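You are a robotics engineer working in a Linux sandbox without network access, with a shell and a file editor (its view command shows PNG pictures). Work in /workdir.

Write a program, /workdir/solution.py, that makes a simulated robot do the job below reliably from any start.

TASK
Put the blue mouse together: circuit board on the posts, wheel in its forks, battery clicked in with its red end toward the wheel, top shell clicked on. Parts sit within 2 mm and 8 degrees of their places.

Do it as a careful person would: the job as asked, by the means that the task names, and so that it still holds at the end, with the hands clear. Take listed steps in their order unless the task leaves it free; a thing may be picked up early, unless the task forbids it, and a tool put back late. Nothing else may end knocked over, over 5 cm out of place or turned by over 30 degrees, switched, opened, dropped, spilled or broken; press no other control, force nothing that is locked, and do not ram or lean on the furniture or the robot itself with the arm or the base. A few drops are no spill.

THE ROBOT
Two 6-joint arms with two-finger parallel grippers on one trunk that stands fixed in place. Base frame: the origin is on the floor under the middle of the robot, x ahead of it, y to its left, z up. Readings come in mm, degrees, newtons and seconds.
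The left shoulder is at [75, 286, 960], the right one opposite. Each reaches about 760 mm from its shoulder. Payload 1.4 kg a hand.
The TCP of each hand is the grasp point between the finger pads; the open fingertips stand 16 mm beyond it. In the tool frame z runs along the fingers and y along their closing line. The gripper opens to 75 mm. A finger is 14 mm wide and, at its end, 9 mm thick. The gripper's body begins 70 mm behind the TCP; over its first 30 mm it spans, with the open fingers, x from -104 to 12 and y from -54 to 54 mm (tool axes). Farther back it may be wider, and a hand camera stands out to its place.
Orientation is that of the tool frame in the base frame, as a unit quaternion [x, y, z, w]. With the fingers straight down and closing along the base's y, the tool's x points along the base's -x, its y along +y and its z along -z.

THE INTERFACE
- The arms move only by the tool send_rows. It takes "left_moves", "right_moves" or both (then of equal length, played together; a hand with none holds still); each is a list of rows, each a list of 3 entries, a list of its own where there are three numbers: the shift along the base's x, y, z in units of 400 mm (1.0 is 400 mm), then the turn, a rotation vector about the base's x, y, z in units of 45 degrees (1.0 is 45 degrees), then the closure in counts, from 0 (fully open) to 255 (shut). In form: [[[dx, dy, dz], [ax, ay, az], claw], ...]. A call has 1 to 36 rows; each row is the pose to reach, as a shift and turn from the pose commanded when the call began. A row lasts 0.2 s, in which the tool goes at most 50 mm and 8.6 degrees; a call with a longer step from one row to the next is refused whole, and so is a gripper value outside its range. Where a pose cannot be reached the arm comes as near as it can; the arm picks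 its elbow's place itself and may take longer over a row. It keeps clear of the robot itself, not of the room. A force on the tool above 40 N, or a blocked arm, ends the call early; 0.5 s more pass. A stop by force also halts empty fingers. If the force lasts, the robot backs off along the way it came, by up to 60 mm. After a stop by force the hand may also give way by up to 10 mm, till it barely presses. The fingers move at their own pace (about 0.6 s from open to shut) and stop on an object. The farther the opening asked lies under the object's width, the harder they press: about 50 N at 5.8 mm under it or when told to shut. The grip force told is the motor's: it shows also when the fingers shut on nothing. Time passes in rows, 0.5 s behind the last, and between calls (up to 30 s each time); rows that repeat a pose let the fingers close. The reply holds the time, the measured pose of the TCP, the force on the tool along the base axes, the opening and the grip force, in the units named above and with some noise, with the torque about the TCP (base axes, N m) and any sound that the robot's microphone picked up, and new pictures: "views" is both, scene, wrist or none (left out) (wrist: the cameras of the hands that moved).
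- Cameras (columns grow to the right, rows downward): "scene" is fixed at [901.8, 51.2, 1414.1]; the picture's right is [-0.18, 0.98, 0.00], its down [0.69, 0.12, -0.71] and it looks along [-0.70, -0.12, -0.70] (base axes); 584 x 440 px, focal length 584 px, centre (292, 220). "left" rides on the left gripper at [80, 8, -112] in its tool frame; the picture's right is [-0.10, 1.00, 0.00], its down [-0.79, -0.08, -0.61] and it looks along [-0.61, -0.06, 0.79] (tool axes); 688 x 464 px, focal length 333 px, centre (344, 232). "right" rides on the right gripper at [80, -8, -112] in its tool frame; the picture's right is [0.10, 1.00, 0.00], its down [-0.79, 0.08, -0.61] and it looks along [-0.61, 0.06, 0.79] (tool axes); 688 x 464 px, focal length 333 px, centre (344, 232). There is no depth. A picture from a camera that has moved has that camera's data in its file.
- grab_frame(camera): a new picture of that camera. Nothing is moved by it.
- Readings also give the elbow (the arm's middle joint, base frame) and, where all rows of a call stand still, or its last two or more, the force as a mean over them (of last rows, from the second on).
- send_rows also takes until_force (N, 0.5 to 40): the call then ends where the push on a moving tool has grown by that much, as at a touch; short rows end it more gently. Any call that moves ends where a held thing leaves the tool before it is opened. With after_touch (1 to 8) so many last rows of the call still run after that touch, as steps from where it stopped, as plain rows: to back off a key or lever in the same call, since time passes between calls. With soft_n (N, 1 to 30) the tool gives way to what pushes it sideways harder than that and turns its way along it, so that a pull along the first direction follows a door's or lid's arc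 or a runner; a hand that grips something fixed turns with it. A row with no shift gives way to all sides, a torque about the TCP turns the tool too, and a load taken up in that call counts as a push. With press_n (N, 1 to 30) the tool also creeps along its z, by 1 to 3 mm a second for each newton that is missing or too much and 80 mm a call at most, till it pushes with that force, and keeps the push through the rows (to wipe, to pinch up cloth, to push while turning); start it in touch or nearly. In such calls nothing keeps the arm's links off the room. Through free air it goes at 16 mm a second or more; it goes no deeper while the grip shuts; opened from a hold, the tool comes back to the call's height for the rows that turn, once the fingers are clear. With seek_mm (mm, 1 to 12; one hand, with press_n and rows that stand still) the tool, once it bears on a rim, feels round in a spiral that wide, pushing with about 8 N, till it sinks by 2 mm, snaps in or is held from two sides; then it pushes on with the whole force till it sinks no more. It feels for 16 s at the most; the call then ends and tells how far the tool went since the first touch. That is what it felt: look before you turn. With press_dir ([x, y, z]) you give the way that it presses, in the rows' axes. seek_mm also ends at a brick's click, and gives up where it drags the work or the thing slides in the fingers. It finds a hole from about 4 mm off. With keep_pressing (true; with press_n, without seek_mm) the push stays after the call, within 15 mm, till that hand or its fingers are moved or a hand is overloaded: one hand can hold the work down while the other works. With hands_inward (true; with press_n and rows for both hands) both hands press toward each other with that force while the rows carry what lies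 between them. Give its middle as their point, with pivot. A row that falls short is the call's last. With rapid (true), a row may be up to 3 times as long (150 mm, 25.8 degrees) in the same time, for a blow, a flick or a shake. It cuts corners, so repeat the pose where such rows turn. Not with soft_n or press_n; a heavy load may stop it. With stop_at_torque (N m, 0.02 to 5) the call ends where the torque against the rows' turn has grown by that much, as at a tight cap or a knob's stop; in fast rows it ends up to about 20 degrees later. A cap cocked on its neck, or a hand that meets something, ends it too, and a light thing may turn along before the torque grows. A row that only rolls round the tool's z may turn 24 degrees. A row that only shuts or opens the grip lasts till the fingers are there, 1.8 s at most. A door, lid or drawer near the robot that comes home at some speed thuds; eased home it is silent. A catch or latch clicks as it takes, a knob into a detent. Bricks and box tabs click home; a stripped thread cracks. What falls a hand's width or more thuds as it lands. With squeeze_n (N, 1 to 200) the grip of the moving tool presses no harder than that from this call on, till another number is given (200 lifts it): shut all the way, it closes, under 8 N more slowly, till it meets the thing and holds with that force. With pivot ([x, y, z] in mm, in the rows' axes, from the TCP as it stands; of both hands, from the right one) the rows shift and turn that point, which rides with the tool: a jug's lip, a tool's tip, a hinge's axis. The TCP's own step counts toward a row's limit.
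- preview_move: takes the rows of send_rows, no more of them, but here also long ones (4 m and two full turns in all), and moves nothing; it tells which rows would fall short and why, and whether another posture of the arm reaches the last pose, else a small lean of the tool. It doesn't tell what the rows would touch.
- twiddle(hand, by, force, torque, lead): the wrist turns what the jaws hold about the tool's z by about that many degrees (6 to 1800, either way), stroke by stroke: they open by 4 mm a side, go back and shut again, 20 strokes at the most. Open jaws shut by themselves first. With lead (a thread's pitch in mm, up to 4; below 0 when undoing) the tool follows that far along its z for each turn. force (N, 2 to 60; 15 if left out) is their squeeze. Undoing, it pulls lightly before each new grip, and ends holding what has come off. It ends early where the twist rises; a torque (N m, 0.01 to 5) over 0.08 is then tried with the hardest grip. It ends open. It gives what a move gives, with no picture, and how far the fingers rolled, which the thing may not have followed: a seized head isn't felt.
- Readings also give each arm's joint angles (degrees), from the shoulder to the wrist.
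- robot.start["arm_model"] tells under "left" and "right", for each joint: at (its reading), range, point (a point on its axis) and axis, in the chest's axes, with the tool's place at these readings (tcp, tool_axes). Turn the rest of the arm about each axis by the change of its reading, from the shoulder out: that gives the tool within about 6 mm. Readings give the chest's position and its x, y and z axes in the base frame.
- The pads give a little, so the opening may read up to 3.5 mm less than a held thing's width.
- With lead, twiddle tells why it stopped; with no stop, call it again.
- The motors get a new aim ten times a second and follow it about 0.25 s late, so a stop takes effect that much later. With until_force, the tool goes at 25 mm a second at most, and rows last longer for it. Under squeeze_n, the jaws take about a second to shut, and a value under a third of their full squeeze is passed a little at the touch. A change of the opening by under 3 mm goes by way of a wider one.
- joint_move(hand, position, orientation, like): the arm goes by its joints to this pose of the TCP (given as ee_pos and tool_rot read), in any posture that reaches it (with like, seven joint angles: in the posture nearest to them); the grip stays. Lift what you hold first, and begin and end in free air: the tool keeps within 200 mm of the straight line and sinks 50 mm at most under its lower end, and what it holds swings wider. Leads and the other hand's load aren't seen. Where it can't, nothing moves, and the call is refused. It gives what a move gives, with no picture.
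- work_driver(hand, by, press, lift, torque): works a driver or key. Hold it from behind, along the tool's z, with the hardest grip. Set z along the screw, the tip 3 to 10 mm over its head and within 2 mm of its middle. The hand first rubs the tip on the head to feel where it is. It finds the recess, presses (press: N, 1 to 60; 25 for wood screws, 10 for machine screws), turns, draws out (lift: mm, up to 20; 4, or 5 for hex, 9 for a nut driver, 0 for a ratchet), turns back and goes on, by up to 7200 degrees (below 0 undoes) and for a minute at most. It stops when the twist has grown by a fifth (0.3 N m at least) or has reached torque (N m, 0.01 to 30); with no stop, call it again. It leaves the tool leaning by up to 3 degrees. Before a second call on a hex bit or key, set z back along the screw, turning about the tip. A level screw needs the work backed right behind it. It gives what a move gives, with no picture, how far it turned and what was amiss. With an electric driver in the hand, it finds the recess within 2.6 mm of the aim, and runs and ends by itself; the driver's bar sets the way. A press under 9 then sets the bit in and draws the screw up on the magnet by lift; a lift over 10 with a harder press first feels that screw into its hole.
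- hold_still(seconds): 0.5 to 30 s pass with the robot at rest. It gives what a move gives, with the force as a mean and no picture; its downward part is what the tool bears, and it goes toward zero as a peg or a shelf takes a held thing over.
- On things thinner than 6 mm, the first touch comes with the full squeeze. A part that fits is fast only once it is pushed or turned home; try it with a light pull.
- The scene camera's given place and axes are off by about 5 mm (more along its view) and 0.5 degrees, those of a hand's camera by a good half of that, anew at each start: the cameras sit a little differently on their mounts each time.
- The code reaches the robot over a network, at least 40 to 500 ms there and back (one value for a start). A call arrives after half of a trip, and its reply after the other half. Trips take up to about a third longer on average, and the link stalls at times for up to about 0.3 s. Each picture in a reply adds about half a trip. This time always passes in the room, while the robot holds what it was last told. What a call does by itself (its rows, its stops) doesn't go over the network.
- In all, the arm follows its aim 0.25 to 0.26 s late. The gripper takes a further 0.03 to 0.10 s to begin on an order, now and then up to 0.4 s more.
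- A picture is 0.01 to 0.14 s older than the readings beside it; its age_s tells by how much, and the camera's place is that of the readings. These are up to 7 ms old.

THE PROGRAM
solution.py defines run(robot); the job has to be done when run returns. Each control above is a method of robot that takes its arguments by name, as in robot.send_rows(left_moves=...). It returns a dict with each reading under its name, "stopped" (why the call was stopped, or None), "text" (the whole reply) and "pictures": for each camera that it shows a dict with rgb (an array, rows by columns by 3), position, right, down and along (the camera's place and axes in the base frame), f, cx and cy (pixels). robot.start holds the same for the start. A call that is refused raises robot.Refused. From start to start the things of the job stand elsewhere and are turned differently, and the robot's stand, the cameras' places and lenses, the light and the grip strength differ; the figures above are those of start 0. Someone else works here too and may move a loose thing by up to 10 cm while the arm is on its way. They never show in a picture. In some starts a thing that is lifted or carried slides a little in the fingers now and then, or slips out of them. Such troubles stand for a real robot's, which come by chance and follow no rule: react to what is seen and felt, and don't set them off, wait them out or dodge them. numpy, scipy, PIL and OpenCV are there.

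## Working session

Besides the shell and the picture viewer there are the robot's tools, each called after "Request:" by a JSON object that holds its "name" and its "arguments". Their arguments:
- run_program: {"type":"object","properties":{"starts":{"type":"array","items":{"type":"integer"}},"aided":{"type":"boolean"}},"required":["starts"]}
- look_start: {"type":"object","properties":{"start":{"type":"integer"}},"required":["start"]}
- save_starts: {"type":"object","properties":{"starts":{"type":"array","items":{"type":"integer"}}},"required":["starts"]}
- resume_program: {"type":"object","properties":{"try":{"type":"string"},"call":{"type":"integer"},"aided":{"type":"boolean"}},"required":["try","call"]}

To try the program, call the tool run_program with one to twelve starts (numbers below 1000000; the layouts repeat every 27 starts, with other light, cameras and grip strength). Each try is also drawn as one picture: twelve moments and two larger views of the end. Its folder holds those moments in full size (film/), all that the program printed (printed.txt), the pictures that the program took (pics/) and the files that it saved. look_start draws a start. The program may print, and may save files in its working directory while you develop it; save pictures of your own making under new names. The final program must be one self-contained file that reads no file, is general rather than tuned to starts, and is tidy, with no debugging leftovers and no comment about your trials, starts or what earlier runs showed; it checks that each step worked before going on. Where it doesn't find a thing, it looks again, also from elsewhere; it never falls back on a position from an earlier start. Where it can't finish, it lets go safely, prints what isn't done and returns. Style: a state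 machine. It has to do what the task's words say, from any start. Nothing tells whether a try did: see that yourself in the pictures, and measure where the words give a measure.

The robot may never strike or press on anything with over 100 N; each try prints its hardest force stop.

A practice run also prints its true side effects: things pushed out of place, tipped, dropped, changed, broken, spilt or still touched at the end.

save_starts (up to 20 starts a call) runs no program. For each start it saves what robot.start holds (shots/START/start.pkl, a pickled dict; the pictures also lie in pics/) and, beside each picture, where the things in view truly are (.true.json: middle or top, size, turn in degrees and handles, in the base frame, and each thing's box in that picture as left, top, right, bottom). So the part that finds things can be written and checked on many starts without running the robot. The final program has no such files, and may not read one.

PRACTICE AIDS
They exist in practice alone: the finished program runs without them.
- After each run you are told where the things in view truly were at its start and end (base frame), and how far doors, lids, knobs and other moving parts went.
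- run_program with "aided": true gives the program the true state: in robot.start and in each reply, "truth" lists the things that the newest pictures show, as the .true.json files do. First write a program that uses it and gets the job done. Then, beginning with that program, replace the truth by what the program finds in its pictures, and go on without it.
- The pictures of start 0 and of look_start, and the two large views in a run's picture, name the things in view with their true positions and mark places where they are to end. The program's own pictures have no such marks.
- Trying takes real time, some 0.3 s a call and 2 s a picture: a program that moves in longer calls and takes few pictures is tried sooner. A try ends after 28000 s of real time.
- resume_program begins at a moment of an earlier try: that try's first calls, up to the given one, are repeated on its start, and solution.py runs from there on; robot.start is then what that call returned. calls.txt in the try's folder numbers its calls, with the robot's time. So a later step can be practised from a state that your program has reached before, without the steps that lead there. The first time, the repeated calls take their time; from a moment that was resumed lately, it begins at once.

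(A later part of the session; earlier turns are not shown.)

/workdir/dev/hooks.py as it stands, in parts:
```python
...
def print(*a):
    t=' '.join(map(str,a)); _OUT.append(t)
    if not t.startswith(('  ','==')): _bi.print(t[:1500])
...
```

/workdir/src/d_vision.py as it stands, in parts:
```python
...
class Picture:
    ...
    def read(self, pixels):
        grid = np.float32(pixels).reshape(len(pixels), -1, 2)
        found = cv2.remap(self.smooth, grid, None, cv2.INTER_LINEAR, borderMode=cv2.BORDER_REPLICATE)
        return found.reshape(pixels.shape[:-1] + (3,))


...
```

```bash
cd /workdir && cat src/a_* src/c_* src/f_*
```

```text
import collections
import copy
import dataclasses
import functools
import itertools

import cv2
import numpy as np
from scipy.spatial import Delaunay
from scipy.spatial.transform import Rotation

# Lengths are in mm, angles in radians unless a name says otherwise, poses are 4 x 4 matrices.

# ---------------------------------------------------------------- geometry

X, Y, Z = np.eye(3)
DEG = np.pi / 180


def unit(v):
    return v / np.maximum(np.linalg.norm(v, axis=-1, keepdims=True), 1e-12)


def turn(v):
    """The rotation matrix of a rotation vector."""
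    angle = float(np.sqrt(np.dot(v, v)))
    if angle < 1e-12:
        return np.eye(3)
    x, y, z = np.asarray(v) / angle
    k = np.array([[0, -z, y], [z, 0, -x], [-y, x, 0]])
    return np.eye(3) + np.sin(angle) * k + (1 - np.cos(angle)) * k @ k


def turn_vector(rot):
    cosine = (rot[0, 0] + rot[1, 1] + rot[2, 2] - 1) / 2
    if cosine < -0.9:
        return Rotation.from_matrix(rot).as_rotvec()
    axis = np.array([rot[2, 1] - rot[1, 2], rot[0, 2] - rot[2, 0], rot[1, 0] - rot[0, 1]]) / 2
    sine = max(np.sqrt(axis @ axis), 1e-12)
    return axis * np.arctan2(sine, cosine) / sine


def pose(place=(0, 0, 0), rot=None):
    out = np.eye(4)
    out[:3, 3] = place
    if rot is not None:
        out[:3, :3] = rot
    return out


def inverse(frame):
    return pose(-frame[:3, :3].T @ frame[:3, 3], frame[:3, :3].T)


def apply(frame, points):
    return np.asarray(points, float) @ frame[:3, :3].T + frame[:3, 3]


def nudge(frame, step):
    """The pose after a shift and a turn (six numbers) along its own axes."""
    return frame @ pose(step[:3], turn(step[3:]))


def difference(frame, other):
    """The six numbers that nudge frame to other."""
    rel = inverse(frame) @ other
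    return np.r_[rel[:3, 3], turn_vector(rel[:3, :3])]


def heading(frame):
    return np.arctan2(frame[1, 0] - frame[0, 1], frame[0, 0] + frame[1, 1])


def upright(frame, axis):
    """The pose, rolled about one of its own axes until its z points up as far as it can."""
    roll = np.arctan2(np.cross(frame[:3, 2], Z) @ frame[:3, axis], frame[2, 2])
    return frame @ pose(rot=turn(roll * np.eye(3)[axis]))


GREY, WHITE, STEEL, DULL = (100, 106, 110), (215, 215, 205), (175, 172, 160), (120, 120, 116)
GREEN, BLACK, CREAM, RED = (50, 100, 65), (48, 48, 48), (190, 180, 135), (195, 45, 45)
GOLD, ORANGE, BLUE, PALE = (200, 150, 50), (215, 100, 30), (45, 90, 170), (165, 165, 160)
DARK, TAUPE, SAND = (25, 30, 45), (120, 112, 102), (160, 152, 142)

# Each part's x points to the mouse's right, its y to the mouse's front (the wheel's end), its z up.
STATIONS = 58 * np.array([-1, -.965, -.91, -.83, -.72, -.55, -.3, 0, .3, .55, .72, .83, .91, .965, 1])


def half_width(y):
    return 29.05 * (1 - np.abs(y / 59.55) ** 3.17) ** (1 / 3.17)


def bottom_shell():
    model = Model()
    outline = mirrored(np.c_[half_width(STATIONS), STATIONS])
    inside = outline * (0.88, 0.94)
    model.loft([at_height(outline, 0), at_height(outline, 7.1), at_height(inside, 7.1), at_height(inside, 1)], GREY)
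    outer, inner = (mirrored(np.vstack([np.multiply(quarter, (1, -1)), quarter[-2::-1]])) for quarter in (
        [(12.4, 55.2), (17.0, 52.1), (21.5, 45.2), (25.3, 30.3), (26.4, 0)],
        [(11.8, 53.7), (15.7, 51.3), (20.0, 44.9), (23.8, 30.3), (24.9, 0)]))
    model.loft([at_height(outer, 1.2), at_height(outer, 11), at_height(inner, 11), at_height(inner, 2)], GREY)
    for side in (-1, 1):
        model.lathe((side * 12, 15, 0), Z, [(3.35, 2), (3.35, 5.1)], GREY, 12)
        model.lathe((side * 12, 15, 0), Z, [(1.55, 5.1), (1.55, 9.8), (0.3, 12.5)], [DULL, DULL, STEEL, STEEL], 10)
        for span in ((-49.8, -35.1), (-9.2, 5.4)):
            model.box((side * 8.4, side * 9.65), span, (2, 9.6), GREY)
    model.box((-12, 12), (40.5, 43.4), (2, 5.1), GREY)
    for span in ((-50.3, -48.8), (3.4, 5.9)):
        model.box((-7.3, 7.3), span, (2, 15.1), [DULL, DULL, STEEL])
    for xs, ys in (((-4.15, 4.15), (-5.85, -4.05)), ((-0.9, 0.9), (-9.1, -0.8)), ((-3.7, 3.7), (-40.8, -39.1))):
        model.box(xs, ys, (2, 2.1), WHITE)
    return model.finish()


def circuit_board():
    model = Model()
    holes = [circle(2.18, 12, (side * 12, -13))[::-1] for side in (-1, 1)]
    model.plate([rounded((-17.5, 17.5), (-18, 18), 2.1), *holes], (0, 1.6), GREEN)
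    model.box((-5.5, 5.5), (-16, -8), (1.6, 4.05), BLACK)
    model.lathe((0, -12, 0), Z, [(1.5, 4.05), (1.5, 4.25)], GOLD, 12)
    for side in (-1, 1):
        model.box((side * 10.3, side * 16.25), (2.6, 15.4), (1.6, 8), BLACK)
        model.box((side * 11.75, side * 14.8), (11.25, 12.8), (8, 8.95), RED)
        model.box((side * 4.2, side * 7.6), (1, 11.05), (1.6, 13.9), CREAM)
        for end in (-1, 1):
            model.loft([at_height(np.multiply([(x, y), (7.6, y), (7.6, 5.05), (x, 5.05)], (side, end)) + (0, 6), z)
                        for x, y, z in ((4.2, 1.8, 12.9), (4.2, 1.8, 15.8), (5.55, 3.8, 18.4))], CREAM)
    return model.finish(clarity=0.65, likeness=0.73, size_doubt=0.004)


def scroll_wheel():
    model = Model()
    model.lathe((0, 0, 0), X, [(11.85, -3.4), (11.85, 3.4)], ORANGE, 28)
    for side in (-1, 1):
        model.lathe((0, 0, 0), X, [(8.7, side * 3.42), (7.2, side * 4.1)], PALE)
        model.lathe((0, 0, 0), X, [(1.4, side * 4.1), (1.4, side * 8.7)], STEEL, 10)
    return model.finish(clarity=0.85, likeness=0.96, size_doubt=0.015, exact=np.abs(model.points[:, 0]) < 8)


def battery_cell():
    model = Model()
    model.lathe((0, 0, 0), Y, [(5.7, -25), (6.77, -24.9), (6.77, 10.1), (6.77, 24), (2.6, 24), (2.6, 25.4)],
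                [STEEL, BLACK, BLACK, RED, RED, STEEL, STEEL], 24)
    return model.finish(clarity=0.9, likeness=0.87, size_doubt=0.012)


def top_shell():
    crest = [14.9, 18.5, 21.4, 24.55, 26.2, 27.9, 27.85, 26.85, 25.05, 22.8, 20.6, 18.45, 16.7, 14.6, 12.6]
    across = np.cos(np.linspace(0, np.pi, 21))
    across = np.r_[1, np.sign(across) * np.abs(across) ** 0.8, -1]

    def surface(x, y):
        x, y = np.broadcast_arrays(x, y)
        dome = (1 - np.minimum(1, np.abs(x / half_width(y))) ** 2.6) ** (1 / 2.6)
        return np.c_[x, y, 7.7 + (np.interp(y, STATIONS, crest) - 7.7) * dome]

    def section(y):
        points = surface(across * half_width(y), y)
        points[[0, -1], 2] = 0
        return points

    model = Model()
    model.loft([section(y) for y in STATIONS], BLUE)
    model.seam(section(2.1)[1:-1])
    for span in ((2.1, 21.2), (46.9, 57)):
        model.seam(surface(0, np.linspace(*span, 4)))
    model.loft([surface([-4.4, 4.4, 4.4, -4.4], y) + np.outer([-0.3, -0.3, 0.25, 0.25], Z)
                for y in np.linspace(21.2, 46.9, 5)], DARK)
    return model.finish(clarity=0.75, likeness=0.97, size_doubt=0.008)


def screw_tub():
    model = Model()
    outline = circle(1, 32)
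    outline /= (np.abs(outline) ** 5).sum(1, keepdims=True) ** (1 / 5)
    model.loft([at_height(outline * (69.7 - inset, 58.5 - inset), z)
                for inset, z in ((11, 0), (0, 53), (3.7, 53), (14.7, 3))], [TAUPE, TAUPE, SAND, TAUPE, TAUPE])
    return model.finish(clarity=0.85, size_doubt=0.01)


# Cuts through a finger: tool z, front and back x, thickness at front and back, gap to the pad's plane.
FINGER = np.array([(16, 3.4, -7.2, 2.7, 2, 0), (13, 3.2, -10.2, 3.5, 3, 0), (8, 3.4, -15.1, 4.2, 4, 0),
                   (0, 3.4, -22.5, 5.7, 5, 0.2), (-10, 3.2, -31.5, 7.5, 6, 0.8), (-25, 3.7, -45, 13, 8, 1.7),
                   (-45, 3.3, -60.5, 22, 10, 2.4), (-68, 10, -90, 23, 12, 3.5)])


def gripper(opening):
    model = Model()
    for side in (-1, 1):
        model.loft([np.array([(x, side * (opening / 2 + y), z)
                              for x, y in ((front, gap), (front, thick), (back, thin), (back, gap))])
                    for z, front, back, thick, thin, gap in FINGER], BLACK)
    model.box((-100, 10), (-54, 54), (-100, -68), BLACK)
    return model.finish(clarity=0.82, exact=model.points[:, 2] > -50)


@dataclasses.dataclass(eq=False)
class Hold:
    """A place on a part for the fingertips."""
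    point: tuple
    width: float            # between the pads
    room: float             # the fingers open this much wider
    give: float             # they may stop this much higher
    across: int = 0         # the part's axis along which they close
    cost: float = 0
    pitches: tuple = range(-45, 11, 5)                  # degrees by which the fingers' backs may be lowered
    leans: tuple = (0, -4, 4, -8, 8, -13, 13)           # and by which they may lean to a side
    spare: bool = False     # round the part's middle: good only for moving it to where another hold can be had


@dataclasses.dataclass(eq=False)
class Part:
    name: str
    model: Model
    hue: tuple = None       # middle, spread (degrees) and least saturation of its colour
    area: float = 0         # of that colour, seen from above
    patch: tuple = None     # the middle of that colour
    rest: float = 0         # height of its origin over the bench when it lies there
    lean: float = 3         # degrees by which it may lean as it lies
    axis: int = None        # it looks the same when it is turned about this axis
    seat: tuple = None      # its origin when it is in place, in the bottom shell's axes
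    entry: float = 0        # height over the seat at which it can first touch
    holds: tuple = ()
    clicks: bool = False

    def __post_init__(self):
        self.low, self.high = self.model.points.min(0), self.model.points.max(0)
        self.centre = (self.low + self.high) / 2
        self.patch = self.centre if self.patch is None else np.array(self.patch)
        self.corners = np.array(list(itertools.product(*zip(self.low, self.high))))

    def spreads(self, shift, angle):
        return spreads(shift, np.broadcast_to(angle, 3) * (np.arange(3) != self.axis))


TUB = Part("tub of screws", screw_tub(), patch=(0, 0, 6), rest=-4, lean=0.3)
BASE = Part("bottom shell", bottom_shell(), area=5000, rest=0.8, lean=0.3)
BOARD = Part("circuit board", circuit_board(), (145, 40, 0.09), 900, lean=20, seat=(0, 28, 5.1), entry=7.4,
             holds=(Hold((0, 6, 10.8), 15.2, 12, 2.5, pitches=range(-45, 16, 5)),
                    Hold((0, 6, 8), 10, 13, 3.5, across=1, cost=0.7, pitches=range(-45, 16, 5))))
TOPPLED = 63 * DEG      # the wheel's slant when it has fallen over; by its tread it can be stood up again
TREAD = Hold((0, 0, 0), 24.2, 9, 4.5, across=1, pitches=(0, -25, 25, -45), leans=(0,), spare=True)
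WHEEL = Part("wheel", scroll_wheel(), (20, 11, 0.5), 250, rest=13, axis=0, seat=(0, 34, 20.4), entry=14,
             holds=(Hold((0, 0, 6), 8.2, 16, 2.5), TREAD,
                    *(dataclasses.replace(TREAD, pitches=(-65, -85, 65, 85), leans=(lean,), cost=abs(lean) / 30)
                      for lean in (0, -30, 30, -55, 55))))
BATTERY = Part("battery", battery_cell(), (358, 11, 0.42), 190, (0, 17, 0), rest=7, axis=1, seat=(0, -22.7, 9),
               entry=13, clicks=True,
               holds=(Hold((0, 0, -3.2), 13.9, 11, 2.5, pitches=range(-45, 1, 5)),
                      Hold((0, 0, 0), 50.4, 12, 2.5, across=1, pitches=(0, -15), leans=(0,), spare=True)))
TOP = Part("top shell", top_shell(), (217, 16, 0.35), 5500, seat=(0, 0, 7.1), entry=25.5, clicks=True,
           holds=tuple(Hold((0, y, 2.5), 58, 6, 2.2, cost=(y / 14) ** 2) for y in (0, -12, 12, -24)))
ORDER = (BOARD, WHEEL, BATTERY, TOP)


@functools.cache
def assembled(parts):
    """The bottom shell with these parts in place, as one model."""
    model = Model()
    model.include(BASE.model, 0)
    for part in parts:
        model.include(part.model, part.seat)
    return model.finish(clarity=0.88 if parts else 1)


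# ---------------------------------------------------------------- what is known, and how well

def spreads(shift, angle):
    """A covariance of a pose from its spreads in mm and in degrees."""
    return np.diag(np.r_[np.broadcast_to(shift, 3), np.broadcast_to(angle, 3) * DEG] ** 2)


def adjoint(frame):
    rot = frame[:3, :3]
    return np.block([[rot, np.cross(frame[:3, 3], rot.T).T], [np.zeros((3, 3)), rot]])


class Link:
    """A pose, and how each unknown nudges it."""

    def __init__(self, frame, slopes):
        self.frame, self.slopes = frame, slopes

    def __matmul__(self, other):
        return Link(self.frame @ other.frame, adjoint(inverse(other.frame)) @ self.slopes + other.slopes)

    def inverse(self):
        return Link(inverse(self.frame), -adjoint(self.frame) @ self.slopes)


OFFSET, SAG, DRIFT = slice(0, 6), slice(6, 10), slice(10, 16)
DRIFT_SPREAD, DRIFT_SPAN = np.array([0.15, 0.2, 0.2, 0.3, 0.25, 0.3]) * DEG, 60 * DEG
BENCH_HEIGHT = 764.0


class Belief:
    """A Kalman filter over the arms' errors, the cameras' mounts and the things' poses."""

    def __init__(self, arms, scene_camera, things):
        self.arms = arms
        sizes = {**dict.fromkeys(arms, 16), **{name: 6 for name in
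                 ("left camera", "right camera", "scene camera", "bench", *things)}}
        ends = np.cumsum(list(sizes.values()))
        self.blocks = {name: slice(end - size, end) for (name, size), end in zip(sizes.items(), ends)}
        self.cov = np.zeros((ends[-1], ends[-1]))
        self.frames, self.parents, self.errors, self.last_joints = {}, {}, {}, {}
        for side, arm in arms.items():
            self.errors[side], self.last_joints[side] = np.zeros(16), arm.joints
            block = self.blocks[side]
            self.cov[block, block] = np.diag(np.r_[[2.2 * DEG] * 6, [0.6 * DEG] * 4, DRIFT_SPREAD] ** 2)
            self.put(side + " camera", arm.mount, spreads((2.5, 2.5, 4), 0.3), side)
        self.put("scene camera", scene_camera, spreads((4, 4, 7), 0.45))
        self.put("bench", pose(BENCH_HEIGHT * Z), spreads((0, 0, 8), (0.1, 0.1, 0)))

    def put(self, name, frame, cov, parent=None):
        """Starts a thing afresh, relative to its parent."""
        block = self.blocks[name]
        self.cov[block], self.cov[:, block] = 0, 0
        self.cov[block, block] = cov
        self.frames[name], self.parents[name] = frame, parent

    def loosen(self, name, cov):
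        block = self.blocks[name]
        self.cov[block, block] += cov

    def attach(self, name, parent):
        """From now on the thing rides with this parent."""
        link = self.between(parent, name)
        change = np.eye(len(self.cov))
        change[self.blocks[name]] = link.slopes
        self.cov = change @ self.cov @ change.T
        self.frames[name], self.parents[name] = link.frame, parent

    def joint_errors(self, side, joints):
        """How far the true joints are from these readings, and how that depends on the unknowns."""
        slopes = np.c_[np.eye(6), np.eye(6)[:, 1:5] * self.arms[side].loads(joints), np.eye(6)]
        return slopes @ self.errors[side], slopes

    def tool_at(self, side, joints):
        return self.arms[side].forward(joints + self.joint_errors(side, joints)[0])[0]

    def joints_for(self, side, goal, near=None):
        """The joint readings at which the tool truly is at the goal; None if it can't get there."""
        arm = self.arms[side]
        joints = arm.posture(goal) if near is None else arm.solve(goal, near)
        return None if joints is None else joints - self.joint_errors(side, joints)[0]

    def locate(self, name):
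        slopes = np.zeros((6, len(self.cov)))
        if name in self.arms:
            arm = self.arms[name]
            error, inner = self.joint_errors(name, arm.joints)
            frame, outer = arm.forward(arm.joints + error)[:2]
            slopes[:, self.blocks[name]] = outer @ inner
            return Link(frame, slopes)
        slopes[:, self.blocks[name]] = np.eye(6)
        link = Link(self.frames[name], slopes)
        return self.locate(self.parents[name]) @ link if self.parents[name] else link

    def between(self, origin, name):
        return self.locate(origin).inverse() @ self.locate(name)

    def __getitem__(self, name):
        return self.locate(name).frame

    def doubt(self, link):
        return link.slopes @ self.cov @ link.slopes.T

    def advance(self, side):
        """The part of an arm's error that follows no rule changes as the arm moves."""
        joints = self.arms[side].joints
        kept = np.exp(-(np.linalg.norm(joints - self.last_joints[side]) + 0.1 * DEG) / DRIFT_SPAN)
        rows = np.arange(len(self.cov))[self.blocks[side]][DRIFT]
        self.errors[side][DRIFT] *= kept
        self.cov[rows] *= kept
        self.cov[:, rows] *= kept
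        self.cov[rows, rows] += (1 - kept ** 2) * DRIFT_SPREAD ** 2
        self.last_joints[side] = joints

    def absorb(self, origin, name, frame, information, pull=0.0, noise=0.0):
        """Takes in a measured pose of a thing in the origin's axes; pull is the data's slope there."""
        total = np.zeros(len(self.cov))
        for _ in range(3):
            link = self.between(origin, name)
            cross = self.cov @ link.slopes.T
            gain = cross @ np.linalg.inv(information @ (link.slopes @ cross + noise) + np.eye(6))
            step = gain @ (pull - information @ (difference(frame, link.frame) - link.slopes @ total)) - total
            total += step
            for key, block in self.blocks.items():
                if key in self.errors:
                    self.errors[key] += step[block]
                elif key in self.frames:
                    self.frames[key] = nudge(self.frames[key], step[block])
        self.cov = self.cov - gain @ information @ cross.T
        self.cov = (self.cov + self.cov.T) / 2
```

```bash
cd /workdir && cat src/g_* src/h_*
```

```text
# ---------------------------------------------------------------- seeing things

FIT_NOISE = spreads(0.15, 0.25)
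# Scores of a fit: enough where the thing is expected, enough anywhere, and beyond doubt.
PLAUSIBLE, SURE, CLEAR = 0.31, 0.39, 0.6


class Sighting:
    """The best fit of a thing's model in a picture, given what is believed plus some slack."""

    def __init__(self, belief, picture, camera, name, model, others=(), slack=0.0):
        self.belief, self.picture, self.camera, self.name = belief, picture, camera, name
        self.model, self.others, self.slack = model, others, slack
        link = belief.between(camera, name)
        self.guess = link.frame
        along = np.r_[self.guess[:3, 3] @ self.guess[:3, :3], 0, 0, 0] * model.size_doubt
        self.noise = FIT_NOISE + np.outer(along, along)
        self.doubt = belief.doubt(link) + self.noise + slack
        self.firmness = np.linalg.inv(self.doubt)
        self.fit, self.score, self.surprise = None, 0.0, 0.0

    @property
    def merit(self):
        return self.score - 0.002 * self.surprise ** 2

    def settle(self, frame, levels, reaches=(5, 3, 2)):
        """Refines a start from coarse to fine, and keeps the result if it is the best so far."""
        for level in levels:
            fit = refine(level, self.model, frame, self.others, reaches, (self.guess, self.firmness))
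            frame, reaches = fit.frame, (2.5, 2)
        step = difference(self.guess, frame)
        surprise = float(np.sqrt(step @ self.firmness @ step))
        if self.fit is None or fit.score - 0.002 * surprise ** 2 > self.merit:
            self.fit, self.score, self.surprise = fit, fit.score, surprise

    def seek(self):
        """Tries the expected pose, then the shifts, turns and distances that the doubt allows."""
        depth = max(self.guess[2, 3], 50)
        blur = np.sqrt(np.trace(self.doubt[:3, :3]) / 3)
        levels = self.picture.pyramid(self.model.length * self.picture.focal / depth)
        self.settle(self.guess, [self.picture], (4, 2))
        if self.score < CLEAR or blur > 1.5:
            for start in self.starts(levels[0], blur / depth):
                self.settle(start, levels)
        for corner in itertools.product((-1.3, 1.3), repeat=3):
            if self.score < CLEAR - 0.1 and blur > 1:
                start = nudge(self.guess, np.linalg.cholesky(self.doubt)[:, :3] @ corner)
                self.settle(slide(levels[-2:][0], self.model, start, self.others, 6)[0], levels[-2:])
        self.settle(slide(self.picture, self.model, self.fit.frame, self.others, 10, least=10)[0], [self.picture])
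        return self

    def starts(self, level, blur):
        def best_of(starts, keep, reach=6):
            tries = [slide(level, self.model, start, self.others, reach) for start in starts]
            return [frame for frame, _ in sorted(tries, key=lambda found: -found[1])[:keep]]

        count = min(int(np.sqrt(self.doubt[5, 5]) * 2.5 / (7 * DEG) + 0.5), 4)
        starts = best_of([self.guess @ pose(rot=turn(7 * DEG * k * Z)) for k in range(-count, count + 1)], 2,
                         int(np.clip(3.5 * blur * level.focal, 4, 60)))
        if blur > 0.015:
            starts = best_of([pose(scale * start[:3, 3], start[:3, :3]) for start in starts
                              for scale in (0.945, 1, 1.055)], len(starts) + 1)
        if np.sqrt(self.doubt[3, 3] + self.doubt[4, 4]) > 11 * DEG:
            starts = best_of(starts + [start @ pose(rot=turn(np.r_[axis, 0])) for start in starts[:2]
                                       for axis in circle(22 * DEG, 8)], 4)
        return starts

    def accept(self):
        self.belief.loosen(self.name, self.slack)
        pull = self.firmness @ difference(self.guess, self.fit.frame)
        self.belief.absorb(self.camera, self.name, self.fit.frame, self.fit.information, pull, self.noise)


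def colour_mask(picture, part, disc):
    """Where the picture has the part's colour; disc makes a round kernel that is so many mm wide."""
    hue, saturation, value = cv2.split(cv2.cvtColor(picture.balanced, cv2.COLOR_RGB2HSV))
    if part is BASE:
        around = cv2.morphologyEx(value, cv2.MORPH_CLOSE, np.ones_like(disc(70)))
        mask = cv2.morphologyEx(np.uint8((value < 0.72 * around) & (saturation < 0.4)), cv2.MORPH_CLOSE, disc(8))
        return cv2.morphologyEx(mask, cv2.MORPH_OPEN, disc(22))
    middle, spread, least = part.hue
    mask = (np.abs((hue - middle + 180) % 360 - 180) < spread) & (saturation * value > 6) & (saturation > least)
    return cv2.morphologyEx(np.uint8(mask), cv2.MORPH_CLOSE, disc(9))


def blobs(picture, camera, part):
    """Places on the bench where the picture shows something like the part, each with its misfit."""
    height = BENCH_HEIGHT + part.rest + part.patch[2]

    def on_bench(pixel):
        ray = camera[:3, :3] @ picture.ray(pixel)
        depth = (height - camera[2, 3]) / min(ray[2], -0.1)
        return camera[:3, 3] + depth * ray, depth / picture.focal

    def disc(width):
        return cv2.getStructuringElement(cv2.MORPH_ELLIPSE, (int(width / on_bench(picture.centre)[1] / 2) * 2 + 1,) * 2)

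    if part is TUB:
        specks = cv2.morphologyEx(picture.smooth.min(2), cv2.MORPH_TOPHAT, disc(8))
        glitter = cv2.GaussianBlur(specks, (0, 0), len(disc(14)))
        rows, columns = np.nonzero((glitter == cv2.dilate(glitter, np.ones_like(disc(80)))) & (glitter > 1))
        found = [(np.log(glitter.max() / glitter[v, u]), on_bench((u, v))[0]) for u, v in zip(columns, rows)]
    else:
        _, _, stats, centres = cv2.connectedComponentsWithStats(colour_mask(picture, part, disc))
        found = [(abs(np.log(area * scale ** 2 / part.area)), place)
                 for area, (place, scale) in zip(stats[1:, cv2.CC_STAT_AREA], map(on_bench, centres[1:]))]
    return [(misfit, place) for misfit, place in found if misfit < 1.9 and 150 < place[0] < 720 and abs(place[1]) < 600]


def recognise(picture, camera, part, model, place, lean, others=()):
    """Tries the part's model at a place in every heading, and leaning if it may; gives the best fit."""
    view = inverse(camera)
    depth = apply(view, place)[2]
    levels = picture.pyramid(1.5 * model.length * picture.focal / depth)
    reach = int(max(16, 0.22 * model.length) * levels[0].focal / depth) + 2
    firmness = np.linalg.inv(spreads(10, (lean / 2 + 3, lean / 2 + 3, 10)))
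    best = None
    slants = np.outer((22, 44, 64, 80), Y) * DEG if part is WHEEL else at_height(circle(22 * DEG, 6), 0)
    for leans in ([0 * Z], slants)[:1 + (lean > 10)]:
        starts = [view @ pose(place, turn(yaw * Z) @ turn(slant)) @ pose(-part.patch)
                  for slant in leans for yaw in np.arange(0, 360, 12) * DEG]
        tries = [slide(levels[0], model, start, others, reach, 10 if part is TUB else 30) for start in starts]
        for start, _ in sorted(tries, key=lambda found: -found[1])[:5]:
            frame, reaches = start, (5, 3, 2)
            for level in levels:
                fit = refine(level, model, frame, others, reaches, (start, firmness))
                frame, reaches = fit.frame, (3, 2)
            best = fit if best is None or fit.score > best.score else best
        if best.score > CLEAR:
            break
    return best


# ---------------------------------------------------------------- choosing how to hold a part

FINGERTIP = np.array([-1.6, 0, 16])
DOWN = np.diag([-1.0, 1, -1])
HOVER = 45
BEAM = (pose(), np.array([-50, -432, 0]), np.array([172, 432, 862]))
# A finger takes up the room of these blocks: tool z of the lower face, x of the back, thickness.
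FINGER_BLOCKS = ((16, -8.6, 9), (4.5, -38, 12), (-16, -66, 20), (-42, -95, 22))


@functools.cache
def hand_points(opening):
    """Points on the underside of the fingers, the gripper's body and its camera, in the tool's axes."""
    fingers = [(x, side * (opening / 2 + out), z) for z, back, thick in FINGER_BLOCKS for side in (-1, 1)
               for x in np.linspace(back, 5.4, int(-back / 10) + 2) for out in (0, thick)]
    body = itertools.product(np.linspace(-104, 12, 5), np.linspace(-54, 54, 5), [-70])
    camera = [(x, y, z) for x, z in ((55, -92), (80, -103), (105, -120)) for y in (-32, 0, 32)]
    return np.array([*fingers, *body, *camera])


def distances(points, boxes):
    """From each point to the nearest of the boxes, which are given as (frame, low corner, high corner)."""
    least = np.inf
    for frame, low, high in boxes:
        inside = apply(inverse(frame), points)
        outside = np.maximum(low - inside, inside - high)
        least = np.minimum(least, np.linalg.norm(np.maximum(outside, 0), axis=-1) + np.minimum(outside.max(-1), 0))
    return least


def clearance(points, boxes):
    return distances(points, boxes).min()


def strain(arm, joints):
    """Grows as a posture nears the joints' limits or full stretch."""
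    if joints is None:
        return np.inf
    margins = np.minimum(joints - arm.limits[0], arm.limits[1] - joints) / DEG
    elbow = joints[2] / DEG
    if margins.min() < 3 or elbow < 24:
        return np.inf
    return (np.maximum(20 - margins, 0) ** 2).sum() / 100 + (max(52 - elbow, 0) / 12) ** 2


@dataclasses.dataclass
class Grasp:
    """A way to hold a part: facing tells at which of its ends the camera is; the angles are in degrees."""
    part: Part
    hold: Hold
    side: str
    facing: int
    pitch: float
    lean: float

    @property
    def kind(self):
        return self.hold, self.side, self.facing

    @property
    def oddness(self):
        slant = 1 if self.hold.spare else (self.pitch / 18) ** 2 + (self.lean / 5) ** 2
        return slant + self.hold.cost + 0.5 * (self.facing > 0)

    @property
    def opening(self):
        return self.hold.width + self.hold.room

    def tool(self, held=False):
        """The tool's pose in the part's axes. Once held, a part with flat sides lies square to the pads."""
        lean = (0 if held and self.part.axis != 1 else self.lean) * DEG
        rot = turn(self.hold.across * np.pi / 2 * Z) @ turn(lean * Y) @ np.c_[self.facing * Y, self.facing * X, -Z]
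        rot = rot @ turn(self.pitch * DEG * Y)
        rise = 7 * abs(np.sin(self.pitch * DEG)) + (self.hold.width / 2 + 6) * abs(np.sin(lean))
        return pose(self.hold.point + (3.5 * rot[:, 2] if self.hold.spare else rise * Z), rot) @ pose(-FINGERTIP)


class Planner:
    """Weighs the grasps for a part; those of a kind or with a hold that has failed cost more."""

    def __init__(self, belief, part, failed):
        self.belief, self.failed = belief, failed
        self.grasps = sorted((Grasp(part, hold, *choice) for hold in part.holds for choice in
                              itertools.product(belief.arms, (-1, 1), hold.pitches, hold.leans)), key=self.cost)
        self.proper = [grasp for grasp in self.grasps if not grasp.hold.spare]

    def cost(self, grasp):
        return grasp.oddness + 2 * self.failed.count(grasp.kind) + 6 * self.failed.count(grasp.hold)

    def awkwardness(self, grasp, frame, boxes, held):
        """How awkward it is to have the hand on the part at this pose, and above it; infinite if impossible."""
        belief, hand = self.belief, hand_points(grasp.opening)
        arm, tool = belief.arms[grasp.side], frame @ grasp.tool(held)
        points = apply(tool, hand)
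        heights = points[:, 2] - belief["bench"][2, 3]
        gap = min(clearance(points, boxes), heights[hand[:, 2] < 0].min() - 6)
        if gap < 0 or heights.min() < -6 or abs(tool[2, 1]) > 0.55:
            return np.inf
        joints = belief.joints_for(grasp.side, tool)
        cost = strain(arm, joints)
        if np.isfinite(cost):
            cost += strain(arm, belief.joints_for(grasp.side, pose(HOVER * Z) @ tool, joints))
        eye = (tool @ arm.mount)[:3, 3] + 10 * Z
        sightlines = np.linspace(apply(frame, (grasp.part.corners + grasp.part.centre) / 2), eye, 16)[2:]
        hidden = (distances(sightlines, boxes) < 0).any(0).mean()
        return cost / 2 + (max(10 - gap, 0) / 4) ** 2 + 8 * hidden

    def direct(self, source, around_source, seat, around_seat):
        """The cost of the easiest way from one pose to the other, and its grasp."""
        least, best, at_seat = np.inf, None, {}
        for grasp in itertools.takewhile(lambda grasp: self.cost(grasp) < least, self.proper):
            key = grasp.side, grasp.tool(held=True).tobytes()
            if key not in at_seat:
                at_seat[key] = self.awkwardness(grasp, seat, around_seat, held=True)
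            cost = self.cost(grasp) + at_seat[key]
            if cost < least:
                cost += self.awkwardness(grasp, source, around_source, held=False)
            if cost < least:
                least, best = cost, grasp
        return least, best

    def shortlist(self, frame, boxes, held):
        """The easiest grasp of each kind at a pose, with its cost."""
        best = {}
        for grasp in self.proper if held else self.grasps:
            least = best.get(grasp.kind, (np.inf,))[0]
            if self.cost(grasp) < least:
                cost = self.cost(grasp) + self.awkwardness(grasp, frame, boxes, held)
                if cost < least:
                    best[grasp.kind] = cost, grasp
        ranked = sorted(best.values(), key=lambda choice: choice[0])
        return ranked[:4] + [choice for choice in ranked[4:] if choice[1].hold is TREAD]

    def detour(self, firsts, seconds, spots, boxes, slants=(0,)):
        """The easiest way with a change of grasp at one of these spots: its cost, first grasp and stopover."""
        best = np.inf, None, None
        for spot, yaw, slant in itertools.product(spots, np.arange(0, 360, 20) * DEG, slants):
            frame = pose(spot, turn(yaw * Z) @ turn(slant * Y))
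            after = min((cost + self.awkwardness(grasp, frame, boxes, False) for cost, grasp in seconds), default=99)
            for cost, grasp in firsts:
                if cost + after < best[0]:
                    total = cost + after + self.awkwardness(grasp, frame, boxes, True)
                    best = min(best, (total, grasp, frame), key=lambda way: way[0])
        return best
```

```bash
cd /workdir && ls runs | tail -30 && cat dev/log.sh dev/sum.sh && python3 - <<'E'
import glob,re
for f in sorted(glob.glob('runs/03*/detail.txt')):
    t=open(f).read()
    out=[]
    for m in re.finditer(r'== insert (top shell|battery).*?(?=\n==)',t,re.S):
        ex=re.findall(r'exert #\d+ (\d+)',m.group(0))
        out.append((m.group(1)[:3],max(map(int,ex)) if ex else None,'snap' in m.group(0) or 'click' in m.group(0)))
    print(f.split('/')[1],out)
E
```

```text
029_start101
029_start109
030_start54
030_start57
030_start59
030_start62
030_start64
030_start66
031_start54
031_start57
031_start59
031_start62
031_start64
031_start66
032_start57
032_start62
032_start64
032_start66
033_start111
033_start112
033_start113
033_start114
033_start115
033_start116
033_start117
033_start118
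033_start119
033_start120
033_start121
033_start122
#!/bin/bash
# log.sh RUNDIRPREFIX from to [all]
f=$(ls -d /workdir/runs/$1* | head -1)/detail.txt
if [ -n "$4" ]; then cat $f; else grep -v "^    shift" $f; fi | sed 's/  */ /g; s/\[ /[/g; s/ [0-9.]*s$//' | cut -c1-150 | sed -n "/$2/,/$3/p"
#!/bin/bash
# sum.sh RUN : one short digest for each start of a run
for d in /workdir/runs/$1*; do echo "--- $(basename $d): $(grep '^END' $d/detail.txt) | $(grep -E '^(The mouse|Not done)' $d/detail.txt)"; grep -E '^(Setback|Traceback)' $d/detail.txt | cut -c1-110 | uniq -c; done
030_start54 [('bat', 9, True), ('top', 7, True)]
030_start57 []
030_start59 [('bat', 9, True), ('top', 7, True)]
030_start62 [('bat', 9, True), ('top', 7, True)]
030_start64 [('bat', 9, True), ('top', 7, True)]
030_start66 []
031_start54 [('bat', 9, True), ('top', 7, True)]
031_start57 []
031_start59 [('bat', 12, True), ('top', 7, True)]
031_start62 []
031_start64 []
031_start66 []
032_start57 [('bat', 9, True), ('top', 7, True)]
032_start62 [('bat', 9, True), ('top', 7, True)]
032_start64 [('bat', 9, True), ('top', 7, True)]
032_start66 []
033_start111 [('bat', 9, True), ('top', 7, True)]
033_start112 [('bat', 9, True), ('top', 7, True)]
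033_start113 [('bat', 9, True), ('top', 7, True)]
033_start114 [('bat', 9, True), ('top', 7, True)]
033_start115 [('bat', 12, True), ('top', 7, True)]
033_start116 [('bat', 9, True), ('top', 7, True)]
033_start117 [('bat', 9, True), ('top', 7, True)]
033_start118 [('bat', 9, True), ('top', 28, False), ('top', 28, True)]
033_start119 [('bat', 12, True), ('top', 7, True)]
033_start120 [('bat', 9, True), ('top', 7, True)]
033_start121 [('bat', 9, True), ('top', 7, True)]
033_start122 [('bat', 9, True), ('top', 7, True)]
```

```bash
cd /workdir && cat runs/033_start118/detail.txt | sed 's/  */ /g; s/\[ /[/g' | cut -c1-190 | sed -n '/== find top/,$p' | head -120
```

```text
== find top shell #152 t=229 cpu=15
 travel #153 left [515.1 40.9 870.9] miss [-0.2 -2.6 -3. ] q [29. 53. 52. 56. 90. 1.] F [-2. 1.1 -0.5]
 look #154 left camera fingers 0.42 s0.9 d0.4 n260
 recognise top shell [517.4 32.9 778. ] 0.97 n351 [526.2 31. 764.7] 0.2s
 top shell ok *0.97 s0.5 d2.0 n352 [115.1 -7.6 -6.9 -0.3 0. -0.9] 0.1s
== plan top shell #154 t=234 cpu=16
== reach top shell #154 t=234 cpu=16 ('left', (0, 0, 2.5), 0, False, 1, 10, -4, '')
 grip #155 64.0 -> 63.7 0.0 F [-0.6 0.5 -0.4]
 travel #156 left [524.3 31.2 832.5] miss [-1.3 -0.6 -2.5] q [37. 61. 47. 67. 98. -98.] F [0.5 -0.4 -0.1]
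 look #157 left camera fingers *1.04 s0.4 d0.1 n257
 bottom shell ok *0.70 s4.2 d5.2 n1406 [449.6 119.4 764. ] 0.3s
 top shell ok *0.81 s2.1 d4.1 n355 [111.9 -3.5 -7.4 -0.1 0.1 -0.6] 0.1s
 shift #158 asked [-4.9 0.2 -26.8] went [-5.9 -1.3 -26.9] twist 0.5 lead [-0.1 -0.8 -1.9] F [2.2 -1.3 0.1] op 63.7
 shift #159 asked [0.4 1.3 0. ] went [-0.2 0.9 -0.8] twist 0.1 lead [0.5 -0.4 -1.1] F [1.9 -1. 0.2] op 63.7
 look #160 left camera fingers *0.92 s0.4 d0.1 n257
 top shell ok *0.73 s1.2 d0.1 n434 [112. -3.4 -7.4 0. -0.1 -0.6] 0.0s
 shift #161 asked [0.8 -0.7 -19.3] went [1.6 -2.5 -15.2] twist 0.5 lead [-0.3 -0.2 -4.8] F [0.2 -0.4 0.8] op 63.7
 shift #162 asked [-0.6 1.5 -5.7] went [-1.2 1. -6.9] twist 0.0 lead [0.3 0.3 -3.5] F [0.5 -0.5 1.5] op 63.7
 look #163 left camera fingers *0.69 s0.3 d0.1 n257
 top shell ok *0.70 s1.2 d0.7 n475 [112. -3.4 -7.5 0.1 -0.2 -0.6] 0.0s
== pick top shell #163 t=249 cpu=17
 grip #164 0.0 -> 57.1 49.6 F [-0.9 0.7 0.7]
 shift #165 asked [0. 0. 35.] went [-2. 3.5 24.7] twist 1.1 lead [1.8 -2.6 6.4] F [1.5 -1.3 -1.3] op 57.1
 look #166 left camera
 top shell ok *0.82 s3.0 d1.7 n461 | 0.82 s0.5 d1.7 n461 [107.9 -3.2 17.5 -0.3 0.6 -0.6] 0.3s
== carry top shell #166 t=253 cpu=17
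 travel #167 left [499.9 65.8 846.7] miss [1.8 0. 4.3] q [36. 49. 69. 58. 98. -98.] F [2.3 -1.6 -0.6]
 look #168 left camera
 top shell ok *0.76 s0.7 d0.1 n461 [72.2 -0.9 48.4 -0.1 0.7 -0. ] 0.1s
 bottom shell ok *0.58 s1.9 d0.9 n1182 | 0.58 s1.6 d0.9 n1176 | 0.58 s0.5 d1.0 n1180 [449.5 119.6 765.1] 1.5s
 travel #169 left [447.9 119.8 838.7] miss [1.3 1.5 0.7] q [34. 34. 97. 45. 98. -100.] F [1.6 -1.5 -0.4]
== align top shell #169 t=260 cpu=19
 shift #170 asked [1.1 1.3 0. ] went [-0.8 2.1 -0.8] twist 0.3 lead [3. 0.7 1.4] F [0.8 -1.1 -0.3] op 57.1
 shift #171 asked [1.8 -0.6 0. ] went [1.7 -0. 0.7] twist 0.3 lead [3.3 0.1 0.8] F [-1.8 1.1 -0.3] op 57.1
 look #172 left camera
 top shell ok *0.81 s0.1 d0.0 n461 [-2.5 1. 43.7 0.1 0.5 -0. ] 0.1s
 bottom shell NO 0.00 s0.0 d0.0 n0 [449.5 119.6 765.1] 0.4s
 shift #173 asked [0.9 -2.2 -11. ] went [3.7 -4.3 -6.4] twist 0.6 lead [0.8 0.6 -3.4] F [-0.1 -0.3 0.5] op 57.1
 shift #174 asked [-2.4 1.7 -5.2] went [-2.4 1.7 -6.1] twist 0.0 lead [0.8 0.6 -2.5] F [0. 0.1 0.4] op 57.1
 look #175 left camera
 top shell ok *0.83 s0.1 d0.0 n461 [-1. 1.2 30.9 0.2 -0. -0. ] 0.1s
 bottom shell NO 0.00 s0.0 d0.0 n0 [449.5 119.6 765.1] 0.4s
 shift #176 asked [-0.2 -1.4 0. ] went [-0.5 -2.3 -0. ] twist 0.3 lead [1.1 -0.1 -2.2] F [-1.3 1.1 0.1] op 57.1
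 shift #177 asked [0.1 0.4 0. ] went [0.1 0.3 0. ] twist 0.0 lead [1.2 -0.1 -2.1] F [-0.8 0.5 -0.1] op 57.1
 shift #178 asked [0.1 0.5 0. ] went [0.1 0.2 -0.7] twist 0.1 lead [1.1 0.2 -1.4] F [-0. 0.1 0.4] op 57.1
== insert top shell #178 t=272 cpu=20
 shift #179 asked [0. 0.2 -2.5] went [0.4 -0.3 -1.5] twist 0.2 lead [0.9 0.6 -2.4] F [0.4 -0.3 0.6] op 57.1
 shift #180 asked [-0.2 0.3 -2.5] went [0.1 0.2 -1.9] twist 0.1 lead [0.6 0.8 -3. ] F [-0.3 0. 0.9] op 57.1
 shift #181 asked [-0.2 0.2 -2.5] went [-0.4 0.4 -3. ] twist 0.0 lead [0.7 0.6 -2.5] F [-0.7 0.3 0.2] op 57.1
 shift #182 asked [-0. 0. -2.5] went [0.9 -0.2 -2. ] twist 0.1 lead [-0.2 0.8 -3. ] F [-0. -0.3 0.7] op 57.1
 shift #183 asked [-0.6 0.1 -2.5] went [-0.3 0.5 -3.2] twist 0.0 lead [-0.5 0.4 -2.3] F [-0.1 -0.1 0.3] op 57.1
 shift #184 asked [-0.4 -0.2 -2.5] went [-0.9 -0.3 -1.7] twist 0.1 lead [0. 0.6 -3.1] F [-0.4 0.1 0.4] op 57.1
 shift #185 asked [0.1 0. -2.5] went [-0. -0. -3.] twist 0.1 lead [0.2 0.6 -2.6] F [0.1 -0.2 0.4] op 57.1
 shift #186 asked [0.1 0. -2.5] went [0.3 -0.1 -1.6] twist 0.1 lead [-0. 0.7 -3.6] F [-0.2 0.1 0.5] op 57.1
 shift #187 asked [-0.1 0.1 -2.5] went [0.2 -0.3 -3.5] twist 0.1 lead [-0.3 1.1 -2.6] F [0. -0.1 0.4] op 57.1
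 shift #188 asked [-0.2 0.3 -2.5] went [-0.3 0.6 -2.5] twist 0.1 lead [-0.1 0.8 -2.6] F [0.2 -0.1 0.6] op 57.1
 shift #189 asked [0. -0.1 -2.5] went [0.1 -0.1 -2.5] twist 0.0 lead [-0.2 0.8 -2.6] F [-0.1 -0.1 1. ] op 57.1
 shift #190 asked [-0.1 -0. -2.5] went [0.1 -0.4 -0.2] twist 0.0 lead [-0.3 1.2 -4.9] F [-0.6 0.2 1.9] op 57.1
 shift #191 asked [-0.1 0.2 -2.5] went [0.4 0.4 -0.2] twist 0.1 lead [-0.8 1. -7.3] F [-0.6 -0.1 3.7] op 57.1
 exert #192 5 went [-1.5 -0.8 -1.3] lead [-13.6 4. -14.6] F [0.8 -0.1 3.9] op 57.1 gap 2.2
 exert #193 7 went [-1.3 -0.1 -1.9] lead [-19.8 4.9 -19.8] F [0.2 0. 6. ] op 57.1 gap 0.3
 exert #194 9 went [-0.1 0.7 -0.4] lead [-26.9 5.7 -26.7] F [0.5 -0.6 9.3] op 57.1 gap -0.1
 exert #195 12 went [-0.7 -0. -0.5] lead [-35.8 8.8 -34.8] F [1.6 -1.1 12.9] op 57.1 gap -0.6
 exert #196 15 went [-1. 0.6 -0.5] lead [-45. 10.7 -42.5] F [0.3 -0.2 13.7] op 57.1 gap -1.1
 exert #197 19 went [-0.6 0.8 -0.6] lead [-57.9 13.7 -51.8] F [0.5 -0.6 18.6] op 57.1 gap -1.8
 exert #198 23 went [-2.7 1.1 -1.7] lead [-68.4 16.4 -59.4] F [0.2 -0.1 21.4] op 57.1 gap -3.5
 exert #199 28 went [-1.3 0.8 -3. ] lead [-85.2 20.6 -67.2] F [1.7 -1.3 26.7] op 57.1 gap -6.5
 exert #200 0 went [7.4 -2.3 7.6] lead [-6.9 2.2 -7.6] F [-0.9 0. 1.5] op 57.1 gap 1.3
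 exert #201 0 went [0.3 -0.4 0.4] lead [-0.3 0.4 -0.4] F [1. -0.6 0.1] op 57.1 gap 1.7
Setback with the top shell: it has stopped 2 mm above its seat.
== recover top shell #201 t=309 cpu=20
 shift #202 asked [0. 0. 36.9] went [-2.8 2. 32.4] twist 0.7 lead [2.4 -1.6 4. ] F [-0.2 -0.2 -1.5] op 57.1
== carry top shell #202 t=312 cpu=20
 travel #203 left [499.3 65.3 846.8] miss [0.5 0. -0.8] q [36. 49. 69. 58. 98. -98.] F [-2.7 2. -0.5]
 look #204 left camera
 top shell ok *0.77 s2.6 d0.1 n454 [73.1 -0.4 53.4 -1. 0.1 -0.1] 0.1s
 bottom shell ok *0.59 s3.2 d3.7 n1137 | 0.59 s1.8 d3.6 n1134 | 0.59 s0.8 d3.6 n1153 [449. 119.9 765.4] 1.4s
 travel #205 left [446.6 119.3 838.9] miss [1.5 1.5 3.5] q [35. 34. 97. 45. 99. -99.] F [1.6 -1.7 -0.2]
== align top shell #205 t=318 cpu=22
 shift #206 asked [1.4 1.4 0. ] went [0.7 1.7 -0.5] twist 0.1 lead [2.1 1.2 3.9] F [1.4 -1.4 -0.5] op 57.1
 look #207 left camera
 top shell ok *0.82 s1.1 d0.1 n453 [-2.7 -1.2 40.6 -0.7 0.7 0. ] 0.1s
 bottom shell NO 0.90 s1.2 d1.7 n23 [449. 119.9 765.4] 0.3s
 shift #208 asked [1.9 -1.6 -8.2] went [3.8 -3.9 -1.1] twist 0.9 lead [0.3 1.7 -2.7] F [-0.1 -0.7 0.5] op 57.1
 shift #209 asked [-1.6 1.9 -7.2] went [-2.2 2.8 -7.7] twist 0.0 lead [1. 0.8 -2.1] F [0.3 -0.7 0.2] op 57.1
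 shift #210 asked [0.5 -0.6 0. ] went [-0.1 -0. -0.5] twist 0.0 lead [1.6 0.3 -1.6] F [-0.5 0.2 0.2] op 57.1
 shift #211 asked [0.5 -0.6 0. ] went [0.2 0.1 -0.6] twist 0.1 lead [2. -0.4 -1. ] F [-1.8 1.1 0. ] op 57.1
 look #212 left camera
 top shell ok *0.84 s0.4 d0.1 n453 [-2.1 -0. 30.1 -0.7 0. 0.1] 0.1s
 bottom shell NO 0.88 s1.7 d2.6 n25 [449. 119.9 765.4] 0.5s
 shift #213 asked [0.8 -1.9 0. ] went [2. -3.1 0.2] twist 0.3 lead [1.1 -0.6 -0.6] F [-1.5 1.1 -0.1] op 57.1
 shift #214 asked [-0.6 0.5 0. ] went [0. 0. 0.] twist 0.0 lead [0.6 -0.1 -0.6] F [-0.9 0.7 -0.1] op 57.1
 shift #215 asked [-1. 0.9 0. ] went [-1.4 0.7 -1.2] twist 0.2 lead [1. 0.1 0.6] F [1.6 -0.9 -0.4] op 57.1
== insert top shell #215 t=331 cpu=23
 shift #216 asked [0.2 0.2 -2.5] went [0.5 -0.1 -0.1] twist 0.2 lead [0.8 0.4 -1.8] F [0.5 -0.2 0.1] op 57.1
 shift #217 asked [-0.1 0.3 -2.5] went [0.2 -0.1 -1.2] twist 0.1 lead [0.5 0.8 -3.1] F [-0. -0.1 0.4] op 57.1
 shift #218 asked [-0.2 0.3 -2.5] went [-0.3 0.7 -2.6] twist 0.0 lead [0.6 0.4 -3. ] F [-0.4 0.5 0.6] op 57.1
 shift #219 asked [-0. -0.1 -2.5] went [-0.1 0.5 -2.2] twist 0.0 lead [0.6 -0.2 -3.3] F [-0.1 -0. 0.7] op 57.1
 shift #220 asked [0. -0.4 -2.5] went [-0.2 -0.7 -2.8] twist 0.0 lead [0.8 0.2 -3.1] F [-0. 0.5 0.4] op 57.1
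 shift #221 asked [0.1 0.1 -2.5] went [1. -0.4 -2.2] twist 0.2 lead [-0. 0.6 -3.3] F [-0.4 0.1 0.5] op 57.1
 shift #222 asked [-0.5 0.3 -2.5] went [-0.9 0.3 -2.8] twist 0.1 lead [0.4 0.6 -3. ] F [0. -0.1 0.3] op 57.1
 shift #223 asked [0. 0.1 -2.5] went [0.1 0.3 -2.7] twist 0.1 lead [0.3 0.5 -2.8] F [-0.9 0.4 0.3] op 57.1
 shift #224 asked [-0. -0.1 -2.5] went [0.6 -0.5 -2.6] twist 0.1 lead [-0.3 0.9 -2.7] F [0.1 0.3 0.2] op 57.1
 shift #225 asked [-0.4 0.3 -2.5] went [-1. 1. -2.7] twist 0.0 lead [0.3 0.2 -2.6] F [0.1 -0.1 0.4] op 57.1
 shift #226 asked [0.2 -0.3 -2.5] went [0.1 -0.2 -2.7] twist 0.0 lead [0.3 0.1 -2.4] F [-0.6 0.2 0.5] op 57.1
 shift #227 asked [0.1 -0.2 -2.5] went [0.7 -1.2 -0.4] twist 0.3 lead [-0.2 1.1 -4.5] F [0.2 0.1 1. ] op 57.1
 shift #228 asked [-0.3 0.5 -2.5] went [1.3 0.6 -0.7] twist 0.4 lead [-1.8 1. -6.3] F [-0.1 0.1 1.8] op 57.1
 shift #229 asked [-0.9 0.2 -2.5] went [0.3 -0. -0.3] twist 0.3 lead [-2.9 1.2 -8.4] F [0.4 -1.1 4. ] op 57.1
 exert #230 5 went [-1.5 -1. -0.6] lead [-13.7 4.3 -15.5] F [0.8 -0.3 4.8] op 57.1 gap 2.6
 exert #231 7 went [-0.4 0.4 -0.4] lead [-20.8 4.4 -21.6] F [0.2 0. 6.2] op 57.1 gap 2.2
 exert #232 9 went [-0.4 0.2 -0.5] lead [-27. 6.1 -27.3] F [1.1 -0.6 9.5] op 57.1 gap 1.6
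 exert #233 12 went [-1.1 0.3 -0.5] lead [-35.6 8.1 -35.6] F [0.3 0.1 11.9] op 57.1 gap 1.1
 exert #234 15 went [-0.5 0.7 -0.5] lead [-45.8 9.9 -43.3] F [1.4 -1.1 15.4] op 57.1 gap 0.6
 exert #235 19 went [-1.1 1.2 -0.9] lead [-58.1 12.7 -52.6] F [1.5 -1.2 18.6] op 57.1 gap -0.3
 exert #236 23 went [-2.5 1.8 -1.7] lead [-70. 15.4 -60.5] F [0.8 -0.4 21.9] op 57.1 gap -2.1
 #237 heard: snap
 exert #237 28 went [-4.3 -1. -5.8] lead [-83.3 21.1 -65.6] F [0.8 -0.5 25. ] op 57.1 gap -8.0
 exert #238 0 went [6.1 -2.1 5.9] lead [-5.7 2. -5.9] F [1.1 -0.8 1.3] op 57.1 gap -1.9
 exert #239 0 went [0.1 -0.3 0.3] lead [-0.1 0.3 -0.3] F [0.4 -0.2 0.2] op 57.1 gap -1.6
== release top shell #239 t=370 cpu=23
```

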